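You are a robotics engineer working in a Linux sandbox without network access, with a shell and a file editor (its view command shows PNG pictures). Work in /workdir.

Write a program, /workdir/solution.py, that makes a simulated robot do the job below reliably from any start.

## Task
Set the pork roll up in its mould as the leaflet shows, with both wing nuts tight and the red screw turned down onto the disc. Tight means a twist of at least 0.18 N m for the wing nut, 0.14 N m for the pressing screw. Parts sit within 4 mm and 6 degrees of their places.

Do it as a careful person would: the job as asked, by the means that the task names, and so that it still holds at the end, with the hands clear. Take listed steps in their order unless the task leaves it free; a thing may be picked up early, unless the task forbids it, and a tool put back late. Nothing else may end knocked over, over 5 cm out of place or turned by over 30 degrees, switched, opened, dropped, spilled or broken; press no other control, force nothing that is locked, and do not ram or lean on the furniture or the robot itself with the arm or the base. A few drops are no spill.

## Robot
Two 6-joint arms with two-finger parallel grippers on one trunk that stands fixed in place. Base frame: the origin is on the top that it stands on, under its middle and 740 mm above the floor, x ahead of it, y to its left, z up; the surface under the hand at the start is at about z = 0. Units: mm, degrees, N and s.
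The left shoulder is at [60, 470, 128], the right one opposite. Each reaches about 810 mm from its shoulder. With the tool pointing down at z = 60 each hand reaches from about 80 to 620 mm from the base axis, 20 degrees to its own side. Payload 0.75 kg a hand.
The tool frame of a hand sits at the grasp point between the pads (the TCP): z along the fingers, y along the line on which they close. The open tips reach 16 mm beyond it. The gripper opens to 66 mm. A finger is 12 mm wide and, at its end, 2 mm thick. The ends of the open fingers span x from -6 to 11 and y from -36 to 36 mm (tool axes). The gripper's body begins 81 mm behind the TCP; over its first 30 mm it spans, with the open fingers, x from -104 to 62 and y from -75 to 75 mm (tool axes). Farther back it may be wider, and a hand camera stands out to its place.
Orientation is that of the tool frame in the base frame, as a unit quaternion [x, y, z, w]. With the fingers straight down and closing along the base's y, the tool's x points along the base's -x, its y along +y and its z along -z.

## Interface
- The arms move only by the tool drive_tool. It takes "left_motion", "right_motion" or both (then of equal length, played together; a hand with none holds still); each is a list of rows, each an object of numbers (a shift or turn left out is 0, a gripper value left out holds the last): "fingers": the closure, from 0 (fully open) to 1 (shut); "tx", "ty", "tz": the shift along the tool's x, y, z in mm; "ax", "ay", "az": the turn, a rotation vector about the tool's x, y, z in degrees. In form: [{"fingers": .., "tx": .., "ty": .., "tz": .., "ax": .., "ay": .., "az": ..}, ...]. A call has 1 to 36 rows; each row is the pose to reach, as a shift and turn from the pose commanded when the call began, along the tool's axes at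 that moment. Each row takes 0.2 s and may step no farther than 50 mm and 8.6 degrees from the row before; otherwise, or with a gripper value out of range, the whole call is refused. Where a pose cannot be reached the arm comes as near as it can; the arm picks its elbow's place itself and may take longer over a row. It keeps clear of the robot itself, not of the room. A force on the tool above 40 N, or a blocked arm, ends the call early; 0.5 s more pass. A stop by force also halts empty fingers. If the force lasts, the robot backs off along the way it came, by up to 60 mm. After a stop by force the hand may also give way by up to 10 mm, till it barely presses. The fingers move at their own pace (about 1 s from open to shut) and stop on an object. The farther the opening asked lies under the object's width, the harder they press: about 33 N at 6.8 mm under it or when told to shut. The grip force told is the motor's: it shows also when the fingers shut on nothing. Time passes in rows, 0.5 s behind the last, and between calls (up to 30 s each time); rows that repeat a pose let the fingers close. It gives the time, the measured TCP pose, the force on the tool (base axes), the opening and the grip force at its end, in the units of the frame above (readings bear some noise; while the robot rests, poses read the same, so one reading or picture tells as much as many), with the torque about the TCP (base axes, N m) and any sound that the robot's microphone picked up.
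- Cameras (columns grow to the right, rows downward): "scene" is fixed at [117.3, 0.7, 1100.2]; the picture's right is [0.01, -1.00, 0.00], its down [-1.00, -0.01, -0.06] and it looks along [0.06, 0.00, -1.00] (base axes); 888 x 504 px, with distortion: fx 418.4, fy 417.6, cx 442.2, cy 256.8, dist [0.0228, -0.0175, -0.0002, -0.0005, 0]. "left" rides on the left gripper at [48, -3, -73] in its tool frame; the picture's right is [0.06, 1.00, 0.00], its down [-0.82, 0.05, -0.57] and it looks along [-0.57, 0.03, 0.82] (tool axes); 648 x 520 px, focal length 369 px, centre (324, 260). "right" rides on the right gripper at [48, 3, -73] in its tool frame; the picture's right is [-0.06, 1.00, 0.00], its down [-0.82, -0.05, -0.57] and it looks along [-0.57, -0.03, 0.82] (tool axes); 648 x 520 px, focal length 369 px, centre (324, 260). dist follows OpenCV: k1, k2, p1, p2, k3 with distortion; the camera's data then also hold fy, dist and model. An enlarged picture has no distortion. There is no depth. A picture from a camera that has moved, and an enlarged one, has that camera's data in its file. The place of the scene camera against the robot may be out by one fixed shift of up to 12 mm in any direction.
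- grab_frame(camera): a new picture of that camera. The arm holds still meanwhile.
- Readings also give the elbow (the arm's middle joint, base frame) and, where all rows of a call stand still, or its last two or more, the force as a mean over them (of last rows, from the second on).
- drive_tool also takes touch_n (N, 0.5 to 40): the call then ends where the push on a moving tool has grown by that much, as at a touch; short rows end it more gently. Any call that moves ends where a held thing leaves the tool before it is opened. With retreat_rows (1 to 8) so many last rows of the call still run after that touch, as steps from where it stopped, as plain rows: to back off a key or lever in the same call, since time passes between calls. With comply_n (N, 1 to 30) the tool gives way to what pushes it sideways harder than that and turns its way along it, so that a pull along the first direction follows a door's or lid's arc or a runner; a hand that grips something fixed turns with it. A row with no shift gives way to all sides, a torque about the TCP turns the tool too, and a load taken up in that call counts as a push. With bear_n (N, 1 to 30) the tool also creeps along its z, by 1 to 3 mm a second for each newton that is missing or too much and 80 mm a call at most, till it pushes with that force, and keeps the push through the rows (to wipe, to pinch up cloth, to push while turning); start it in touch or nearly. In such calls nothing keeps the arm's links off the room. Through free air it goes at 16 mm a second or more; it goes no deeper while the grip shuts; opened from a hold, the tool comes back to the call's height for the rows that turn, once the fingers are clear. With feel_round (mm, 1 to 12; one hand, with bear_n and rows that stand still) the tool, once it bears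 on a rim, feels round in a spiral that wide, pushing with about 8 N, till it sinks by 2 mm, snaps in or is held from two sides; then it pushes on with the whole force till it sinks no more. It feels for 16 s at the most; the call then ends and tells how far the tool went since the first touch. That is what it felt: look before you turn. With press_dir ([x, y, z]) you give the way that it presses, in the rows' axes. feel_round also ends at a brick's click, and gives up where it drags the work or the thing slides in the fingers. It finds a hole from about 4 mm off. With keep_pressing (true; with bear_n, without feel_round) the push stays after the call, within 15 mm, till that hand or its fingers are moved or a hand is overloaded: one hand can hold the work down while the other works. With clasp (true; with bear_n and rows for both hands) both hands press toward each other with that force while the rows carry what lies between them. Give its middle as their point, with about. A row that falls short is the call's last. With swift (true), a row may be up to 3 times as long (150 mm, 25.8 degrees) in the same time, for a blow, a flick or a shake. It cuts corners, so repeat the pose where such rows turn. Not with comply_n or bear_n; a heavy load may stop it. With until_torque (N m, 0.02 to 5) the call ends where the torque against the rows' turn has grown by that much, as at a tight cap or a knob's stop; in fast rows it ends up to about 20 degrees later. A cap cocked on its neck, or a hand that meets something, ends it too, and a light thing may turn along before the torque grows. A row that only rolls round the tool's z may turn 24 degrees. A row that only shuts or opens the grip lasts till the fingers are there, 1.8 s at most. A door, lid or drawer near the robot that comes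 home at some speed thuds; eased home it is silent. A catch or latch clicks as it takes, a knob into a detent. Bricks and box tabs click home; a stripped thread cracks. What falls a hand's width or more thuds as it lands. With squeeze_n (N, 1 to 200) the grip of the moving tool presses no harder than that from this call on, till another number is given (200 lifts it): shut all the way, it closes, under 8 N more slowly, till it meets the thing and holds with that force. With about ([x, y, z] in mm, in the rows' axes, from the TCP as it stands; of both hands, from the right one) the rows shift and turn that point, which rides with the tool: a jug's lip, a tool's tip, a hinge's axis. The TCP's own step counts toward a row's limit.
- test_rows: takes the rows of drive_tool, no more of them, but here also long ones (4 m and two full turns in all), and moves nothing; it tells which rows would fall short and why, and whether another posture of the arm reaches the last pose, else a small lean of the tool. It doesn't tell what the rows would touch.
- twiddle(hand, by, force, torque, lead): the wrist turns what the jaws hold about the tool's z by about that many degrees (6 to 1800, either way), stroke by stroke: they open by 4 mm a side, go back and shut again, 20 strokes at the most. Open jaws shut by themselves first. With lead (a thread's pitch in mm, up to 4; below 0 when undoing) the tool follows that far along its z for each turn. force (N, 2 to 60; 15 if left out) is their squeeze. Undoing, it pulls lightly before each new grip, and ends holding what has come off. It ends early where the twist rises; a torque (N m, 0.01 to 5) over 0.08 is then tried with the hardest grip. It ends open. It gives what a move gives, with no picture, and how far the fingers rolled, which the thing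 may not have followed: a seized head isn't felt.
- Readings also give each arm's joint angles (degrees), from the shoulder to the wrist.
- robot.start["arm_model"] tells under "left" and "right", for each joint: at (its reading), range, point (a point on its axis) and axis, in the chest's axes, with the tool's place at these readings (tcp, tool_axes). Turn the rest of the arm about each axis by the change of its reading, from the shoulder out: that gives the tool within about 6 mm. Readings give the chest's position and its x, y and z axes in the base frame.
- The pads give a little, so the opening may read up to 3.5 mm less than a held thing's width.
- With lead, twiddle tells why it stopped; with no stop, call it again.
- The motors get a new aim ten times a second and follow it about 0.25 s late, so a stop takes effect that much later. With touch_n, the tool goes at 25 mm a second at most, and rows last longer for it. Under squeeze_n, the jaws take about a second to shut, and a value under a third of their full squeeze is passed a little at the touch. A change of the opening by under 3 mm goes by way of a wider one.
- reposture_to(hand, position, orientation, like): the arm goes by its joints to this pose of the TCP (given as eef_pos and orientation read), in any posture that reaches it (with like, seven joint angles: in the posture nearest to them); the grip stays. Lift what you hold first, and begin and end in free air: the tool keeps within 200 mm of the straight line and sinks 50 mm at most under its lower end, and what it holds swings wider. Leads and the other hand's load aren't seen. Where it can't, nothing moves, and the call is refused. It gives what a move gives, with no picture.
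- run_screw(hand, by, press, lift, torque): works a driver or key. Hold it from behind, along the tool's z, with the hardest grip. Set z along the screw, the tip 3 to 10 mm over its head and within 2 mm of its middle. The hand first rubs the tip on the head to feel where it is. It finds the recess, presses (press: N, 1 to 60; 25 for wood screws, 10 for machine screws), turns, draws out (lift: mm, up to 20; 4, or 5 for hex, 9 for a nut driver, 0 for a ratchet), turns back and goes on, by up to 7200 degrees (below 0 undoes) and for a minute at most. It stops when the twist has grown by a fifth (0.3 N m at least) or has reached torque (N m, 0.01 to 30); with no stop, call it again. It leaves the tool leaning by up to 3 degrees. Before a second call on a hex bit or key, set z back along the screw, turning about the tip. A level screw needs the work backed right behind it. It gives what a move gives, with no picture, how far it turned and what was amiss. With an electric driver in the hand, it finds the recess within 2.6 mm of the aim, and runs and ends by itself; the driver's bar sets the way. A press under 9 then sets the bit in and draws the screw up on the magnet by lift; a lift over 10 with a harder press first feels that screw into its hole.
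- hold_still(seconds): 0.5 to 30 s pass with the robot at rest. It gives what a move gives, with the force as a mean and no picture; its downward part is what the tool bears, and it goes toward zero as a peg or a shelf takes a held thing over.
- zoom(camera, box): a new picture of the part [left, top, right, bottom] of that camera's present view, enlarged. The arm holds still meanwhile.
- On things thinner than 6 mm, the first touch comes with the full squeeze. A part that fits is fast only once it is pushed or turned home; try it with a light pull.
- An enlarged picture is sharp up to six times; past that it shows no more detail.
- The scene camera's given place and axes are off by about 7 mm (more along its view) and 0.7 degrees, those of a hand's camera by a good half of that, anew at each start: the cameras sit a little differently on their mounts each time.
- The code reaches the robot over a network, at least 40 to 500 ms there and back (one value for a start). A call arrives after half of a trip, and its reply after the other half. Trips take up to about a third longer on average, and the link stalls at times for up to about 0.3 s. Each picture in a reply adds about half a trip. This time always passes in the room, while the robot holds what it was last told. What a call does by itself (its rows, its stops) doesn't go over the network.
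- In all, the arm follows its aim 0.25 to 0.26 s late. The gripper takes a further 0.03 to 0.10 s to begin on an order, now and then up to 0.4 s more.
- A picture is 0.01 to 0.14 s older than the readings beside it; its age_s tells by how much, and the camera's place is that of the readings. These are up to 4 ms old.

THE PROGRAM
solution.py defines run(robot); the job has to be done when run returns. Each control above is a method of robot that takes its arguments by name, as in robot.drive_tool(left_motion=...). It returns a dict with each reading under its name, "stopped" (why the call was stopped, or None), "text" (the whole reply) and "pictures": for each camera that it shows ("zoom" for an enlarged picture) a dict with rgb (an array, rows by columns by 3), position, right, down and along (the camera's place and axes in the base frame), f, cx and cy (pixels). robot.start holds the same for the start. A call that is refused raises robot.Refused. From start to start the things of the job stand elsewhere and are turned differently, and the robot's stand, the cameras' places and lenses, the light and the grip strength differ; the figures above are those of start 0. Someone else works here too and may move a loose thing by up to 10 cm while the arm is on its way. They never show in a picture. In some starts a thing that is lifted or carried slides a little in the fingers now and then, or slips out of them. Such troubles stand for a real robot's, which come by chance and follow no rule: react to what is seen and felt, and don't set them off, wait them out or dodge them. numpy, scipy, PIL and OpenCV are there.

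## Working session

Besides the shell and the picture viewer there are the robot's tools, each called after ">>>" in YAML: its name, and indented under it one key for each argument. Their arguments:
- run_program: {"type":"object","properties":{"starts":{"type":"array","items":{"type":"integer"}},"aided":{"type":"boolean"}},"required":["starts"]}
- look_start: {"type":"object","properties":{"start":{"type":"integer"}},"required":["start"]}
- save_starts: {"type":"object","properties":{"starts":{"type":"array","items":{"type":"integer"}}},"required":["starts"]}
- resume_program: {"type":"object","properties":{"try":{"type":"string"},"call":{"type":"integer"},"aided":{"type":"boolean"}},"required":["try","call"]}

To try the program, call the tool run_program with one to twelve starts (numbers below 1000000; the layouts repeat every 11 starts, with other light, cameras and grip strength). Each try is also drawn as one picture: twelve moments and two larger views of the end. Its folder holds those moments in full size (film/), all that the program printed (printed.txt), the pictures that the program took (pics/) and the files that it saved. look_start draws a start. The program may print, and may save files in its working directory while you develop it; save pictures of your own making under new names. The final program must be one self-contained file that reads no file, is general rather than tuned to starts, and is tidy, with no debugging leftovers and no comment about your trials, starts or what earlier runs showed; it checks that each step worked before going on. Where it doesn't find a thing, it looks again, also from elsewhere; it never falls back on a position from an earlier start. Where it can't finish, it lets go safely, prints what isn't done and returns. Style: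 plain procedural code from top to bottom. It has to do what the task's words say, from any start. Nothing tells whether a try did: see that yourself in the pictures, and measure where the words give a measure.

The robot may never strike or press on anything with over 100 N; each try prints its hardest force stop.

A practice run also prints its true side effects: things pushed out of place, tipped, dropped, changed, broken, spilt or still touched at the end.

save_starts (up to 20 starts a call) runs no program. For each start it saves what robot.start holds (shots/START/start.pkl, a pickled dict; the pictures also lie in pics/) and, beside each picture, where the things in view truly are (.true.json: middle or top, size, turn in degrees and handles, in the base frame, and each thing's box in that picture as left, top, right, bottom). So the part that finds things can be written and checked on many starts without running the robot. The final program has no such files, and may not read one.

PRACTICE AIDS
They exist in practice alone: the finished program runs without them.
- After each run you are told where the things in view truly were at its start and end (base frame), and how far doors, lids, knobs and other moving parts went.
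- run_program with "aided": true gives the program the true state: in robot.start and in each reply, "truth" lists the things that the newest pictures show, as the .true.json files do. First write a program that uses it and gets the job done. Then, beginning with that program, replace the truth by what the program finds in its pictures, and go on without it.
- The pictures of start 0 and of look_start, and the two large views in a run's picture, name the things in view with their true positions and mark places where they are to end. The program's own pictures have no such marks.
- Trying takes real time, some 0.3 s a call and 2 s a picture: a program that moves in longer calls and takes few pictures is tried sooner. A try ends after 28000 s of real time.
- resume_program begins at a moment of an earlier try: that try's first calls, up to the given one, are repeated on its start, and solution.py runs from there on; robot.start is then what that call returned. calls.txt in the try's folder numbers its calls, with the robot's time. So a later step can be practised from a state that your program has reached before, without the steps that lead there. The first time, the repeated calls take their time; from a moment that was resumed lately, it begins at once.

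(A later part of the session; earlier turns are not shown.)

```bash
cd /workdir; cat src/e_mfind.py; cat dev/whole.py dev/ed.py dev/build.py; cat dev/t44.py; cat solution.py | head -60
```

```text
# ---------------------------------------------------------------- finding things on the table

TABLE_LOW, TABLE_HIGH = np.array([-20, -600]), np.array([560, 600])
FOOTPRINTS = {  # material, the height of the outline, its half sizes, whether it is round
    "base": ("metal", 13, 85, 55, False), "crossbar": ("metal", 10, 72, 14, False), "disc": ("metal", 4.5, 26, 26, True),
    "tube": ("rim", 110, 29, 29, True), "roll": ("green", 97, 25, 25, True), "nut": ("brass", 14, 19, 5, False),
    "screw": ("red", 66 + SCREW_FOOT, 29, 8, False)}


def way_to_lie(footprint, middle, rests, slants):
    """How a part lies once it has fallen over: its footprint, the point of its axis that lies over the middle of that,
    the angles (tip, roll) at which it comes to rest, and the slants at which it may be let go to stand again."""
    return SimpleNamespace(footprint=footprint, middle=np.array([0, 0, middle]), rests=rests, slants=slants)


LYING = {"tube": way_to_lie(("metal", 35, 55, 27, False), 55, [(90, 0)], (0, 180)),
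         "roll": way_to_lie(("green", 25, 50, 25, False), 50, [(90, 0)], (0, 180)),
         "disc": way_to_lie(("metal", 20, 11, 11, True), 2.25, [(128, 0)], (35, 50)),
         "nut": way_to_lie(("brass", 9, 9, 9, True), 16, [(90, -20), (90, 0), (90, 20), (121, 0)], (0, 12, 24)),
         "screw": way_to_lie(("red", 8, 8, 29, False), 63.3, [(88.5, 0), (115, 0), (180, 0)], (88.5, -88.5))}


def has_fallen(pose):
    return tilt(pose) > 45


def is_upside_down(pose):
    return tilt(pose) > 160


def footing(kind, pose):
    """The level frame in which a part is gripped. A fallen part's lies on the table under its middle, with x toward its top."""
    if not has_fallen(pose):
        return pose
    toward = heading(pose[:, 0]) - 90 if is_upside_down(pose) else heading(pose[:, 2])
    return shift(*carried(pose, LYING[kind].middle)[:2]) @ spin("z", toward)


def rested(kind, pose):
    """The pose raised or lowered till the part rests on the table."""
    return shift(z=-min(carried(pose, body.corners)[:, 2].min() for body in SHAPES[kind].solids)) @ pose


def ramp(values, low, high):
    return np.clip((values - low) / (high - low), 0, 1)


def likeness(view, material):
    """How much each pixel of a view looks like the material, judged against the blue of the table."""
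    logs = np.log(view.image + 6)
    blue = logs[..., 2] - logs[..., 0]
    logs -= np.median(logs[blue >= np.percentile(blue, 65)], axis=0)
    warm, red, bright = logs[..., 0] - logs[..., 2], logs[..., 0] - logs[..., 1], logs[..., 1]
    return {"metal": ramp(warm, 0.12, 0.3) * ramp(warm, 1, 0.75) * ramp(bright, -0.6, -0.2) * ramp(red, -0.05, 0.1),
            "brass": ramp(warm, 0.55, 0.85) * ramp(warm - 1.9 * red, 0.05, 0.25) * ramp(red, 0, 0.12),
            "green": ramp(warm, 0.25, 0.5) * ramp(red, 0.15, 0), "red": ramp(red, 0.75, 1), "rim": logs[..., 0]}[material]


def level_map(view, material, height, low, high, screens):
    """The likeness to a material on a level, a millimetre a pixel. What is hidden counts as doubtful."""
    grid = np.mgrid[low[0]:high[0], low[1]:high[1]].transpose(1, 2, 0)
    spots = pixels(view, np.c_[grid.reshape(-1, 2), np.full(grid.size // 2, height)]).reshape(grid.shape).astype(np.float32) - 0.5
    free = np.ones(view.image.shape[:2], np.uint8)
    for body, place in [*screens, *view.screens]:
        if carried(inv(view.pose) @ place, body.corners)[:, 2].min() > 1:
            hull = cv2.convexHull(pixels(view, carried(place, body.corners)).astype(np.int32))
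            cv2.polylines(cv2.fillConvexPoly(free, hull, 0), [hull], True, 0, 7)
    values = cv2.remap(likeness(view, material).astype(np.float32), spots, None, cv2.INTER_LINEAR, borderMode=cv2.BORDER_REPLICATE)
    if material == "rim":
        values = ramp(cv2.morphologyEx(values, cv2.MORPH_TOPHAT, np.ones((5, 5))), 0.03, 0.2)
    return np.where(cv2.remap(free, spots, None, cv2.INTER_NEAREST), values, 0.3).astype(np.float32)


def template(footprint, yaw):
    """Weights that favour a footprint and count against a band round it."""
    material, _, half_x, half_y, is_round = footprint
    reach = int(np.hypot(half_x, half_y)) + 10
    u, v = np.mgrid[-reach:reach + 1, -reach:reach + 1]
    x, y = np.tensordot(spin("z", -yaw)[:2, :2], [u, v], 1)
    out = np.hypot(x, y) - half_x if is_round else np.maximum(abs(x) - half_x, abs(y) - half_y)
    if material == "rim":
        out = 2 * abs(out) - 2.4
    if footprint is FOOTPRINTS["nut"]:
        out = np.minimum(out + 2, np.hypot(x, y) - 9)
    inside, band = (out <= 0) & (out > -25), (out > 1.5) & (out < 10)
    return (inside / inside.sum() - band / band.sum()).astype(np.float32)


def candidates(view, footprint, low, high, screens):
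    """The likeliest places of a footprint within a patch of the table, as (score, pose on the table)."""
    material, height, _, _, is_round = footprint
    values, yaws = level_map(view, material, height, low, high, screens), [0] if is_round else np.arange(-90, 90, 7.5)
    scores = np.array([cv2.filter2D(values, -1, template(footprint, yaw), borderType=cv2.BORDER_REPLICATE) for yaw in yaws])
    best, found = scores.max(axis=0), []
    for _ in range(3):
        i, j = np.unravel_index(best.argmax(), best.shape)
        if best[i, j] > 0.33:
            found.append((best[i, j], shift(low[0] + i, low[1] + j) @ spin("z", yaws[scores[:, i, j].argmax()])))
        best[max(0, i - 25):i + 26, max(0, j - 25):j + 26] = 0
    return found


def fit_on_table(view, kind, pose, screens, reaches=(9, 6, 4, 3, 2)):
    """Fits a thing that stands or lies on the table to a view."""
    lax, is_round = 1 if view.camera in HANDS else 3, kind in ROUND
    if not has_fallen(pose):
        return fit([view], SHAPES[kind], pose, [6, 6, 0.3 * lax, 0.05, 0.05, 0.01 if is_round else 8], screens, reaches)
    pivot = inv(pose) @ shift(z=carried(pose, LYING[kind].middle)[2]) @ footing(kind, pose)
    return fit([view], FALLEN_SHAPES[kind], pose, [6, 6, 0.3 * lax, 0.01 if is_round else 5, 2, 10], screens, reaches, pivot)


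def fit_fallen(view, kind, place, screens):
    """Fits a fallen part to a view, trying all the ways in which it may lie about a place."""
    lying, tries = LYING[kind], []
    reach = 18 * view.f / norm((view.pose - place)[:3, 3])
    for yaw in TWO_WAYS if kind in ("tube", "roll", "screw") else range(0, 360, 20):
        for tip, roll in lying.rests:
            pose = rested(kind, place @ spin("z", yaw) @ spin("y", tip) @ spin("z", 90 + roll) @ shift(*-lying.middle))
            pose = slid_onto_edges(view, FALLEN_SHAPES[kind], pose, lying.middle, screens, reach)
            tries.append(fit_on_table(view, kind, pose, screens, (6, 3, 2)))
    return max((fit_on_table(view, kind, t.pose, screens) for t in sorted(tries, key=share_of)[-3:]), key=share_of)


def spot(job, view, thing, low=TABLE_LOW, high=TABLE_HIGH, astray=False):
    """The matches for a thing within a patch of the table that a view shows, the best first. Astray, it may have fallen over."""
    kind, low, high = thing.kind, np.maximum(low, TABLE_LOW).astype(int), np.minimum(high, TABLE_HIGH).astype(int)
    unsure = [t for t in ([thing, job.block] if astray else job.things) if not t.fitted]
    screens, matches = FIXTURES + bodies(job, unsure), []
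    for score, place in candidates(view, FOOTPRINTS[kind], low, high, screens):
        matches.append(fit_on_table(view, kind, shift(z=SCREW_FOOT * (kind == "screw")) @ place, screens))
        matches[-1].merit = matches[-1].share + score
    for score, place in candidates(view, LYING[kind].footprint, low, high, screens) if astray and kind in LYING else ():
        matches.append(fit_fallen(view, kind, place, screens))
        matches[-1].merit = matches[-1].share + max(score, 0.55)
    twins = [t.pose[:2, 3] for t in job.things if t.kind == kind and t is not thing and t.pose is not None]
    log("spot", kind, " | ".join("%.2f %.2f n%d %d,%d t%d" % (m.merit, m.share, m.count, *m.pose[:2, 3], tilt(m.pose)) for m in matches)) if astray and matches else None
    matches = [m for m in matches if m.share > 0.45 and m.merit > 1.15 and all(norm(twin - m.pose[:2, 3]) > 15 for twin in twins)]
    return sorted(matches, key=merit_of, reverse=True)


def merit_of(match):
    return match.merit


def set_place(job, thing, pose):
    """Notes where a thing is on the table. A screw that stands does so in its block."""
    thing.pose, thing.fallen, thing.fitted, thing.tight = pose, has_fallen(pose), False, False
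    if thing.kind == "screw" and not thing.fallen:
        job.block.pose = shift(*pose[:2, 3])


def scene_views(job, x=250):
    """Enlarged views from the scene camera of a strip across the table, each with the corners of its patch."""
    for hand in HANDS:
        park(job, hand)
    return [(look(job, "scene", np.array(box(230, 200, 0, 60)) + (x, y, 0), 5, 6), (x - 290, y - 250), (x + 290, y + 250))
            for y in (-350, 0, 350)]


def seen_at(job, views, thing, astray=False):
    """The poses that a thing seems to have in these views, the likeliest first."""
    matches = [match for view, low, high in views for match in spot(job, view, thing, low, high, astray)]
    return [match.pose for match in sorted(matches, key=merit_of, reverse=True)[:3]]


def likely_places(job, thing):
    """The poses that a thing seems to have, as seen from the scene camera and then from the hands all over the table."""
    for x in (250, 430, 60):
        yield from seen_at(job, scene_views(job, x), thing, astray=True)
    for hand in HANDS:
        for x, y, yaw in ((250, 300, -45), (300, 150, -60), (330, 400, 0), (200, 200, -110), (300, 470, 60), (300, 300, -150)):
            goal = downward((x, y * SIDE[hand], 270), yaw * SIDE[hand], 12)
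            if in_reach(joints_to_read(job, hand, goal)):
                park(job, OTHER[hand])
                travel(job, hand, goal)
                yield from seen_at(job, [(look(job, hand), TABLE_LOW, TABLE_HIGH)], thing, astray=True)[:1]


def look_closely(job, thing, pose):
    """Looks from just above at the place where a part seems to be. Tells whether it is there, standing or fallen."""
    place = footing(thing.kind, pose)[:2, 3]
    for rise in (55, 110, 170):
        goals = [downward((*place, GRIPS[thing.kind].top + rise), yaw) @ shift(25) for yaw in ANY_WAY]
        awkward, hand, goal = min(((strain(job, hand, thing, [goal]), hand, goal) for hand in HANDS for goal in goals), key=cost)
        if awkward < 30:
            park(job, OTHER[hand])
            set_fingers(job, hand, 66)
            travel(job, hand, goal)
            view = look(job, hand)
            match = next(iter(spot(job, view, thing, place - 90, place + 90, astray=True)), None)
            if match:
                note(job, "close", thing, view, match, [], match.pose, form=(FALLEN_SHAPES if has_fallen(match.pose) else SHAPES)[thing.kind])
                set_place(job, thing, match.pose)
            return bool(match)
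    return False


def search(job, thing):
    """Looks all over the table for a part that is not where it was thought to be. Tells whether it was found."""
    thing.pose = None
    return any(look_closely(job, thing, pose) for pose in likely_places(job, thing))


def survey(job, parts):
    """Finds where these parts are on the table."""
    views = scene_views(job)
    for thing in parts:
        poses = seen_at(job, views, thing)
        thing.pose = None
        if poses:
            set_place(job, thing, poses[0])
    for thing in parts:
        if thing.pose is None and not search(job, thing):
            raise Trouble(f"the {thing.kind} is nowhere to be seen")


import sys; sys.path.insert(0,'/workdir/dev')
from dv import *
def sub(f,a,b):
    f='/workdir/src/'+f; s=open(f).read(); assert s.count(a)==1,(f,s.count(a),a); open(f,'w').write(s.replace(a,b))
import glob,re,ast,sys
FILES=sorted(glob.glob('/workdir/src/*.py'))
FILES=[f for f in FILES if not f.endswith('b2_parts.py')]; FILES.insert(2,'/workdir/src/b2_parts.py')
text=''.join(open(f).read() for f in FILES)
lines=text.split('\n'); tree=ast.parse(text); drop=set()
def hook(e):
    if isinstance(e,ast.IfExp): return hook(e.body)
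    return isinstance(e,ast.Call) and isinstance(e.func,ast.Name) and e.func.id in ('note','state','log','save')
for n in ast.walk(tree):
    if isinstance(n,ast.Expr) and hook(n.value): drop|=set(range(n.lineno-1,n.end_lineno))
out='\n'.join(l for i,l in enumerate(lines) if i not in drop)
out=re.sub(r'\n+(# -{20,})',r'\n\n\n\1',out).rstrip('\n')+'\n'
compile(out,'solution.py','exec'); assert 'DV.' not in out
open(sys.argv[1] if len(sys.argv)>1 else '/workdir/solution.py','w').write(out); print(len(out.split('\n')),'lines')
import sys; sys.path.insert(0,'/workdir/dev')
from dv import *
import re
for d in sorted(glob.glob('runs/039_*')):
    f=sorted(glob.glob(d+'/fits/*hover_base*'))[-1]; v=load_view(f'{d}/views/{f.split("/")[-1][:4]}.pkl'); job=SimpleNamespace(**v.job); job.reading=v.reading
    h=v.camera; th=job.held[h]; seat=seat_for(job,th); g=inv(th.in_hand)
    pose=seat.pose@spin('z',heading((inv(seat.pose)@held_pose(job,h))[:,0])); a=sweep(job,h,pose,g)
    print(d[-2:],h,a,[joints_to_read(job,h,shift(z=z)@pose@spin('z',-a)@g).round() for z in (0,40)])
forms={'tinted':SHAPES['disc'],'fallen':FALLEN_SHAPES['disc'],'plain':shape(SHAPES['disc'].solids,[circle(8.1,DISC_HEIGHT,0,20),circle(25.7,4.5,0,120)])}
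for d in sorted(glob.glob('runs/039_*')):
    for f in sorted(glob.glob(d+'/fits/*in_disc*')):
        v=load_view(f'{d}/views/{f.split("/")[-1][:4]}.pkl'); job=SimpleNamespace(**v.job); th=job.held[v.camera]
        pose,pivot=v.tool@th.in_hand,inv(th.in_hand)@shift(3,0,TIP-3); out=[]
        for k,form in forms.items():
            r=fit([v],form,pose,[1.5,1,1.5,.5,1.5,.01],[],(7,5,3,2),pivot); out.append('%s %.2f %s'%(k,r.share,to_six(inv(pose)@r.pose)[[0,1,2,4]].round(1)))
        print(d[-2:],f.split('/')[-1][:4],'z%3d'%pose[2,3],' | '.join(out))
import sys; sys.path.insert(0,'/workdir/dev')
import dv
from dv import *
def run(robot):
    job=new_job(robot); h='right'; park(job,h)
    def show(t): print(t,read_joints(job,h),joints_for(h,job.aim[h])-read_joints(job,h),job.reading['stopped'],'|',job.reading['text'].split('right_elbow')[1][22:]+job.reading['text'].split('clock')[0].replace('\n',' '))
    show('park'); print(list(job.reading))
    roll(job,h,-170,23); show('roll')
    roll(job,h,-8,23); show('roll-8')
    roll(job,h,-30,23); show('roll-30')
    roll(job,h,60,23); show('back')
    drive(job,h,[shift(40*k)@job.aim[h] for k in range(1,11)]); show('far')
    drive(job,h,[shift(-40*k)@job.aim[h] for k in range(1,4)]); show('back')
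    drive(job,h,[job.aim[h]],comply_n=30); show('comply')
    drive(job,h,[job.aim[h]]); show('still')
```

```bash
cd /workdir; cat runs/041_start0/printed.txt | cut -c1-700; python3 dev/t44.py | head -40; cat dev/whole.py; cat dev/dv.py
```

```text
park [-0.2 -8.4 94.8  0.3 94.3 -0.3] [ 0.2  -0.9   0.43 -0.3  -0.24  0.3 ] None | ]
right joints allow a turn about the tool's z of: [170.0, -170.0]
chest position: [-0.0, 0.0, 127.9]
chest axes: [[1.0, 0.0, 0.0], [0.0, 1.0, 0.0], [0.0, 0.0, 1.0]]
['stopped', 'text', 'clock', 'left_eef_pos', 'left_orientation', 'left_wrist_force', 'left_ft_torque', 'left_opening', 'left_grasp_force', 'left_joint angles', 'left_elbow', 'right_eef_pos', 'right_orientation', 'right_wrist_force', 'right_ft_torque', 'right_opening', 'right_grasp_force', 'right_joint angles', 'right_elbow', "right joints allow a turn about the tool's z of", 'chest position', 'chest axes', 'truth', 'pictures']
roll [  -0.4   -8.7   95.1    0.6   94.1 -169.9] [ 0.4  -0.6   0.13 -0.6  -0.04 -0.1 ] None | ]
right joints allow a turn about the tool's z of: [340.0, 0.0]
chest position: [-0.0, 0.0, 127.9]
chest axes: [[1.0, 0.0, 0.0], [0.0, 1.0, 0.0], [0.0, 0.0, 1.0]]
roll-8 [  -0.4   -8.7   95.1    0.6   94.1 -175. ] [ 0.4  -0.6   0.13 -0.6  -0.04 -3.  ] None | ]
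right joints allow a turn about the tool's z of: [350.0, 0.0]
chest position: [-0.0, 0.0, 127.9]
chest axes: [[1.0, 0.0, 0.0], [0.0, 1.0, 0.0], [0.0, 0.0, 1.0]]
roll-30 [  -0.2   -8.7   95.1    0.6   94.1 -175.5] [  0.2   -0.6    0.13  -0.6   -0.04 327.5 ] None | ]
right hand out of reach, approached as far as the arm can: row 1 (row 1: joint 6 at its end (1 is at the shoulder); short by 1.0 mm and 15.0 degrees)
right joints allow a turn about the tool's z of: [350.0, 0.0]
chest position: [-0.0, 0.0, 127.9]
chest axes: [[1.0, 0.0, 0.0], [0.0, 1.0, 0.0], [0.0, 0.0, 1.0]]
back [   0.2   -8.7   95.2    0.3   94.1 -115.6] [ -0.2   -0.6    0.03  -0.3   -0.04 -32.4 ] None | ]
right joints allow a turn about the tool's z of: [290.0, -60.0]
chest position: [-0.0, 0.0, 127.9]
chest axes: [[1.0, 0.0, 0.0], [0.0, 1.0, 0.0], [0.0, 0.0, 1.0]]
far [ -13.3   45.    13.7    0.1  121.4 -128.8] [ 13.3    8.96  -2.39  -0.1   -6.67 -19.2 ] None | 9]
right hand out of reach, approached as far as the arm can: row 6 (row 6: joint 5 at its end (1 is at the shoulder); short by 20.0 mm and 0.0 degrees)
right joints allow a turn about the tool's z of: [300.0, -40.0]
chest position: [-0.0, 0.0, 127.9]
chest axes: [[1.0, 0.0, 0.0], [0.0, 1.0, 0.0], [0.0, 0.0, 1.0]]
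back [  -7.8    9.3   73.9    0.3   97.8 -123.4] [  7.8   40.39 -62.59  -0.3   21.2  -24.6 ] None | 5]
right joints allow a turn about the tool's z of: [290.0, -50.0]
chest position: [-0.0, 0.0, 127.9]
chest axes: [[1.0, 0.0, 0.0], [0.0, 1.0, 0.0], [0.0, 0.0, 1.0]]
comply [  -7.8    9.2   74.3    0.2   97.7 -123.4] [ 0.02 -0.1   0.05  0.07 -0.01  0.08] None | 3]
right joints allow a turn about the tool's z of: [290.0, -50.0]
chest position: [-0.0, 0.0, 127.9]
chest axes: [[1.0, 0.0, 0.0], [0.0, 1.0, 0.0], [0.0, 0.0, 1.0]]
still [  -7.8    9.2   74.3    0.2   97.7 -123.4] [ 0.02 -0.1   0.05  0.07 -0.01  0.08] None | 3]
right joints allow a turn about the tool's z of: [290.0, -50.0]
chest position: [-0.0, 0.0, 127.9]
chest axes: [[1.0, 0.0, 0.0], [0.0, 1.0, 0.0], [0.0, 0.0, 1.0]]
30 right 130 [array([ 81.,  39.,  37., -28., 101.,  78.]), array([ 81.,  48.,  11., -31., 115.,  70.])]
31 right 140 [array([ 80.,  39.,  36., -26., 101.,  83.]), array([ 80.,  48.,  11., -28., 115.,  75.])]
32 right 140 [array([ 84.,  38.,  39., -36.,  99.,  83.]), array([ 84.,  49.,  11., -40., 113.,  72.])]
33 right 105 [array([ 74.,  38.,  33.,  -9., 102.,  58.]), array([ 74.,  45.,  11., -10., 116.,  55.])]
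34 right 140 [array([ 82.,  40.,  34., -31., 102.,  76.]), array([ 82.,  48.,  11., -33., 115.,  69.])]
35 right 140 [array([ 80.,  38.,  36., -26., 101.,  81.]), array([ 80.,  48.,  11., -29., 116.,  73.])]
36 right 135 [array([ 81.,  37.,  39., -29.,  99.,  78.]), array([ 81.,  48.,  11., -32., 114.,  69.])]
37 right 330 [array([ 66.,  18.,  66.,   0.,  96., 167.]), array([ 66.,  19.,  56.,   0., 105., 167.])]
30 0106 z  0 tinted 0.81 [-0.  -0.2 -0.5  0.2] | fallen 0.76 [ 0.1 -0.2 -0.8  0.2] | plain 0.82 [ 0.1 -0.2 -0.7  0.2]
30 0108 z 23 tinted 0.82 [ 0.1 -0.  -0.2  0. ] | fallen 0.70 [ 0.2 -0.  -0.3 -0.1] | plain 0.81 [ 0.1  0.  -0.3 -0.1]
30 0110 z142 tinted 0.53 [ 0.2 -0.  -0.4  0.1] | fallen 0.80 [ 0.3  0.  -0.6 -0.1] | plain 0.80 [ 0.  -0.  -0.5 -1. ]
31 0129 z  0 tinted 0.90 [-0.  -0.4 -0.1  0.5] | fallen 0.87 [ 0.2 -0.3 -0.3  0.5] | plain 0.91 [ 0.1 -0.4 -0.3  0.6]
31 0131 z 26 tinted 0.87 [ 0.1 -0.  -0.1  0.1] | fallen 0.70 [ 0.1  0.  -0.1  0.1] | plain 0.87 [ 0.1 -0.  -0.2  0.1]
31 0133 z138 tinted 0.40 [-0.3 -0.2 -1.8 -1.5] | fallen 0.64 [-0.3  0.  -2.6 -0.1] | plain 0.37 [-0.6 -0.3 -1.3 -1.6]
32 0108 z  0 tinted 0.92 [-0.1  0.  -0.2  0.1] | fallen 0.85 [ 0.1  0.1 -0.4  0.4] | plain 0.90 [ 0.   0.  -0.4  0.1]
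32 0110 z 24 tinted 0.90 [-0.   0.  -0.4  0.2] | fallen 0.69 [-0.   0.1 -0.4  0.1] | plain 0.90 [-0.   0.  -0.4  0.1]
32 0112 z138 tinted 0.69 [ 0.   0.  -0.4  0.6] | fallen 0.81 [ 0.2  0.1 -0.6  0.8] | plain 0.76 [-0.7 -0.2  0.6  0.6]
32 0122 z139 tinted 0.52 [ 1.1 -0.3 -0.2 -2.4] | fallen 0.78 [ 1.2 -0.2 -0.2 -2.4] | plain 0.89 [ 0.8 -0.3  0.2 -2.7]
33 0105 z  1 tinted 0.78 [-0.1 -0.2 -0.1  0.2] | fallen 0.75 [ 0.2 -0.1 -0.5  0.1] | plain 0.80 [ 0.1 -0.1 -0.4  0.3]
33 0107 z 25 tinted 0.84 [ 0.1 -0.2 -0.3  0.3] | fallen 0.69 [ 0.2 -0.1 -0.5 -0. ] | plain 0.82 [ 0.1 -0.2 -0.4  0.3]
33 0109 z142 tinted 0.46 [ 0.1 -0.2 -0.4  0.7] | fallen 0.77 [ 0.3 -0.1 -0.7  0.8] | plain 0.74 [-0.3 -0.3  0.1  0.7]
34 0126 z  0 tinted 0.84 [-0.3 -0.1 -0.2  0.4] | fallen 0.91 [-0.3 -0.  -0.4  0.6] | plain 0.83 [-0.3 -0.  -0.5  0.4]
34 0128 z 25 tinted 0.87 [-0.   0.  -0.1  0.2] | fallen 0.93 [ 0.   0.  -0.2  0.3] | plain 0.86 [ 0.   0.  -0.3  0.2]
34 0130 z125 tinted 0.36 [ 0.   0.  -0.2  0.1] | fallen 0.87 [ 0.2  0.   0.7 -0.9] | plain 0.83 [ 0.2  0.   0.6 -1.2]
35 0101 z  0 tinted 0.89 [ 0.3 -0.2 -0.1 -0. ] | fallen 0.88 [ 0.5 -0.2 -0.5 -0.2] | plain 0.90 [ 0.4 -0.2 -0.3  0. ]
35 0103 z 24 tinted 0.88 [ 0.4 -0.2 -0.3  0.1] | fallen 0.69 [ 0.4 -0.2 -0.4 -0.2] | plain 0.88 [ 0.4 -0.1 -0.3  0.1]
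35 0105 z139 tinted 0.71 [ 0.1  0.  -0.2  0.1] | fallen 0.82 [ 0.2  0.  -0.2  0.5] | plain 0.86 [-0.4 -0.1  0.3 -0.6]
36 0165 z  0 tinted 0.84 [ 0.5  0.  -0.5 -0.3] | fallen 0.78 [ 0.8  0.1 -0.5  0.4] | plain 0.84 [ 0.6  0.  -0.7 -0.3]
36 0167 z 21 tinted 0.86 [ 0.1  0.  -0.1 -0.1] | fallen 0.69 [ 0.1  0.  -0.   0.1] | plain 0.85 [ 0.1  0.  -0.1 -0.1]
36 0169 z137 tinted 0.66 [ 0.2  0.  -0.2  0. ] | fallen 0.82 [ 0.3  0.  -0.2  0.5] | plain 0.72 [-0.2 -0.   0.3 -0. ]
37 0134 z  0 tinted 0.79 [ 0.   0.1 -0.4 -0.2] | fallen 0.88 [ 0.   0.  -0.4  0.4] | plain 0.78 [ 0.1  0.  -0.6 -0.4]
37 0136 z 25 tinted 0.80 [ 0.   0.1 -0.7 -0.6] | fallen 0.86 [ 0.   0.  -0.5  0.3] | plain 0.80 [ 0.   0.  -0.8 -0.7]
37 0138 z138 tinted 0.35 [ 0.2 -0.   0.  -0.5] | fallen 0.85 [ 0.  -0.  -0.6  0.4] | plain 0.82 [ 0.   0.  -0.8  0.1]
import sys; sys.path.insert(0,'/workdir/dev')
from dv import *
import glob,pickle,time,os,sys
FILES=sorted(glob.glob('/workdir/src/*.py'))
FILES=[f for f in FILES if not f.endswith('b2_parts.py')]; FILES.insert(2,'/workdir/src/b2_parts.py')
def source(): return ''.join(open(f).read() for f in FILES)
for f in FILES: exec(compile(open(f).read(),f,'exec'))
np.set_printoptions(precision=2, suppress=True, linewidth=200)
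NAMES={'mould base':'base','mould tube':'tube','wrapped pork roll':'roll','pressing disc':'disc','mould crossbar':'crossbar','wing nut':'nut','pressing screw':'screw','screw block':'block'}
DV=SimpleNamespace(n=0,f=None,views=[],t0=time.time())
def log(*a):
    if DV.f is None: DV.f=open('log.txt','w')
    print(f'[{DV.n}]',*a,file=DV.f,flush=True)
def draw(view,form,pose,screens=(),k=1.0,crop=None,img=None):
    if img is None: img=cv2.resize(np.clip(view.image,0,255).astype(np.uint8),None,fx=k,fy=k,interpolation=cv2.INTER_CUBIC)
    rows=visible_edges(view,form,pose,screens)
    if len(rows):
        u,n=edge_pixels(view,pose,rows); d,f=nearest_edges(view,u,n,rows[:,6:],2)
        for p,ok in zip(u,f&(abs(d)<1.2)): cv2.circle(img,tuple(int(v) for v in np.round((p*k-.5)*4)),5,(255,0,255) if ok else (0,255,255),-1,cv2.LINE_AA,2)
        if crop:
            c=(u.min(0)+u.max(0))/2*k; x,y=int(max(0,min(img.shape[1]-crop,c[0]-crop/2))),int(max(0,min(img.shape[0]-crop,c[1]-crop/2))); img=img[y:y+crop,x:x+crop]
    return img
_call=call
def call(job,control,**a):
    r=_call(job,control,**a); DV.n+=1
    if r.get('stopped'): log('STOP',control,r['stopped'])
    for k in r:
        if 'sound' in k or 'heard' in k: log('SOUND',k,r[k])
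    if r.get('pictures'): DV.truth=r.get('truth'); DV.pic=list(r['pictures'].values())[0]
    return r
_look=look
def look(job,*a,**k):
    v=_look(job,*a,**k); v.n=DV.n; v.truth=getattr(DV,'truth',None)
    os.makedirs('views',exist_ok=True); pickle.dump({**vars(v),'image':DV.pic['rgb'],'things':[(t.kind,t.pose) for t in job.things],'job':{k:x for k,x in vars(job).items() if k not in ('robot','reading','sightings')},'reading':{k:x for k,x in job.reading.items() if k not in ('pictures','text')}},open(f'views/{DV.n:04d}.pkl','wb'))
    return v
def load_view(f):
    v=SimpleNamespace(**pickle.load(open(f,'rb'))); v.image=cv2.GaussianBlur(v.image.astype(np.float32),(0,0),.8); return v
def true_things(job):
    for t in job.robot.start['truth']:
        if t['name'] in NAMES:
            th=new_thing(job,NAMES[t['name']],shift(*t['centre'][:2],t['foot_top_z'][0])@spin('z',t['yaw']))
    job.base=get(job,'base')
def get(job,kind,i=0): return [t for t in job.things if t.kind==kind][i]
def save(job,name):
    log('DONE',name,'clock',job.reading['clock'],'real %.0f'%(time.time()-DV.t0))
def load(robot,path):
    d=pickle.load(open(path,'rb')); robot.start['pictures']=d.pop('start_pictures'); job=SimpleNamespace(robot=robot,**d); job.sag=getattr(job,'sag',{h:np.zeros(6) for h in HANDS}); return job
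from PIL import Image
def note(job,what,thing,view,result,screens,ref=None,pivot=np.eye(4),form=None):
    ref=thing.pose if ref is None else ref
    log(what,thing.kind,'view',view.n,'share %.2f'%result.share,result.count,'moved',to_six(inv(ref)@result.pose@pivot),'at',result.pose[:3,3],'tilt %.2f'%tilt(result.pose))
    os.makedirs('fits',exist_ok=True); Image.fromarray(draw(view,form or SHAPES[thing.kind],result.pose,screens)).save(f'fits/{view.n:04d}_{what.split()[0]}_{thing.kind}.jpg',quality=90)
def state(job,h,goal=None,tag=''):
    r=job.reading; T=tool_pose(job,h)
    log(tag,h,'pos',T[:3,3],'' if goal is None else f'off {T[:3,3]-goal[:3,3]} {to_six(inv(goal)@T)[3:]}','F',np.array(r[h+'_wrist_force']),'T',np.array(r[h+'_ft_torque']),'open',r[h+'_opening'],r[h+'_grasp_force'],'q6',read_joints(job,h)[5])
def snap(job,cam,name,points=None,most=3):
    v=look(job,cam,points,most=most); os.makedirs('fits',exist_ok=True); Image.fromarray(DV.pic['rgb']).save(f'fits/{v.n:04d}_{name}.png'); 
    if DV.truth: log('truth',[(NAMES[t['name']],t['centre'],t['yaw'],t['tilt']) for t in DV.truth if t['name'] in NAMES and abs(t['centre'][0]-240)<10 and abs(t['centre'][1])<100 and 'base' not in t['name']])
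    return v
def tr(job,h,names=('wing nut',),near=(240,40),rad=90):
    call(job,'grab_frame',camera='scene' if h is None else h)
    return [(t['name'][-5:],t['centre'],t['yaw'],t['tilt']) for t in DV.truth or [] if t['name'] in names and norm(np.subtract(t['centre'][:2],near))<rad]
def drop(job,thing,height,dice,to=None):
    """dev only: takes a part, carries it and lets it go on the way"""
    opts=[(best_pick(job,h,thing,thing.pose,grip_pose(thing.kind,l)),h,l) for h in HANDS for l in (0,-15,15)]
    (c,pose),h,l=min(opts,key=lambda o:o[0][0]+abs(o[2])/4)
    thing.pose=pose
    if not take(job,h,thing,grip_pose(thing.kind,l)): return False
    T=tool_pose(job,h); to=np.array([dice.uniform(300,380),SIDE[h]*dice.uniform(200,300)]) if to is None else np.array(to)
    a=dice.uniform(0,6.28); d=np.array([np.cos(a),np.sin(a),dice.uniform(0,1)]); d/=norm(d)
    goal=shift(*(np.r_[to,height]-held_pose(job,h)[:3,3]-d*75))@T; goal=shift(z=max(0,20-(goal@thing.in_hand)[2,3]))@goal
    travel(job,h,goal)
    w=GRIPS[thing.kind].width
    drive(job,h,[shift(*(d*25*k))@job.aim[h] for k in range(1,6)],[0]+[min(66,w+25)]*4)
    job.held[h]=None; thing.pose=None; withdraw(job)
    return True
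def truth_of(job,kind):
    call(job,'grab_frame',camera='scene'); return [(t['centre'],t['yaw'],t['tilt']) for t in DV.truth if NAMES.get(t['name'])==kind]
def topple(job,thing,dice,height,leans):
    """dev only: takes a part, leans it and lets it go"""
    for _ in range(4):
        opts=[(best_pick(job,h,thing,thing.pose,grip_pose(thing.kind,l)),h,l) for h in HANDS for l in (0,-15,15)]
        (c,pose),h,l=min(opts,key=lambda o:o[0][0]+abs(o[2])/4)
        thing.pose=pose
        if take(job,h,thing,grip_pose(thing.kind,l)): break
    P=free_places(job,thing)
    room=lambda p: min((carried(inv(pl),[(*p,5)])@b.planes[:,:3].T+b.planes[:,3]).max() for b,pl in FIXTURES+bodies(job,[thing]))
    P=sorted([p for p in P if 150<p[0]<400 and p[1]*SIDE[h]>-50],key=room)[-8:]
    for _ in range(500):
        p=P[dice.integers(len(P))]; goal=downward((*p,200),dice.uniform(0,360),dice.uniform(*leans)*dice.choice([-1,1]))
        pose=shift(z=height)@rested(thing.kind,goal@thing.in_hand); goal=pose@inv(thing.in_hand)
        if strain(job,h,thing,[goal,shift(z=40)@goal])<20: break
    travel(job,h,goal); set_fingers(job,h,66); job.held[h]=None; thing.pose=None; withdraw(job)
def show_truth(job,thing):
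    t=truth_of(job,thing.kind)
    if thing.pose is not None and t: t=[min(t,key=lambda t:norm(np.subtract(t[0][:2],thing.pose[:2,3])))]
    log('TRUTH',thing.kind,t); return t
def lie_pose(kind,p,yaw,tip,roll): return rested(kind,shift(*p)@spin('z',yaw)@spin('y',tip)@spin('z',90+roll)@shift(*-LYING[kind].middle))
def lay_held(job,h,dice,tip,roll,rise=8):
    th=job.held[h]; P=[p for p in free_places(job,th) if 220<p[0]<400 and 100<p[1]*SIDE[h]<330]; best=[]
    for _ in range(300):
        pose=lie_pose(th.kind,P[dice.integers(len(P))],dice.uniform(0,360),tip,roll+180*dice.integers(2)); g=pose@inv(th.in_hand)
        if tilt(g)>110: best.append((strain(job,h,th,[g,shift(z=30)@g]),pose))
    c,pose=min(best,key=cost); log("lay",c)
    if c==np.inf: pose=shift(z=12)@min(((strain(job,h,th,[shift(z=15)@p@inv(th.in_hand)]),p) for _,p in best),key=cost)[1]
    set_down(job,h,shift(z=rise)@pose)
def make_lie(job,th,dice,tip,roll):
    """standing nut -> lying"""
    for _ in range(4):
        grip=spin('z',90)@downward((0,0,15),0,42)@shift(-3,0,7-TIP)
        (c,pose),h=min([(best_pick(job,h,th,th.pose,grip),h) for h in HANDS],key=lambda o:o[0][0]); th.pose=pose
        w,g=GRIPS['nut'].width,GRIPS['nut'].gap; GRIPS['nut'].width,GRIPS['nut'].gap=38,54
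        try: ok=take(job,h,th,grip)
        finally: GRIPS['nut'].width,GRIPS['nut'].gap=w,g
        if ok: break
    th.fallen=True; lay_held(job,h,dice,tip,roll)
def roll_of(p): return np.degrees(np.arcsin(p[2,0]))
```

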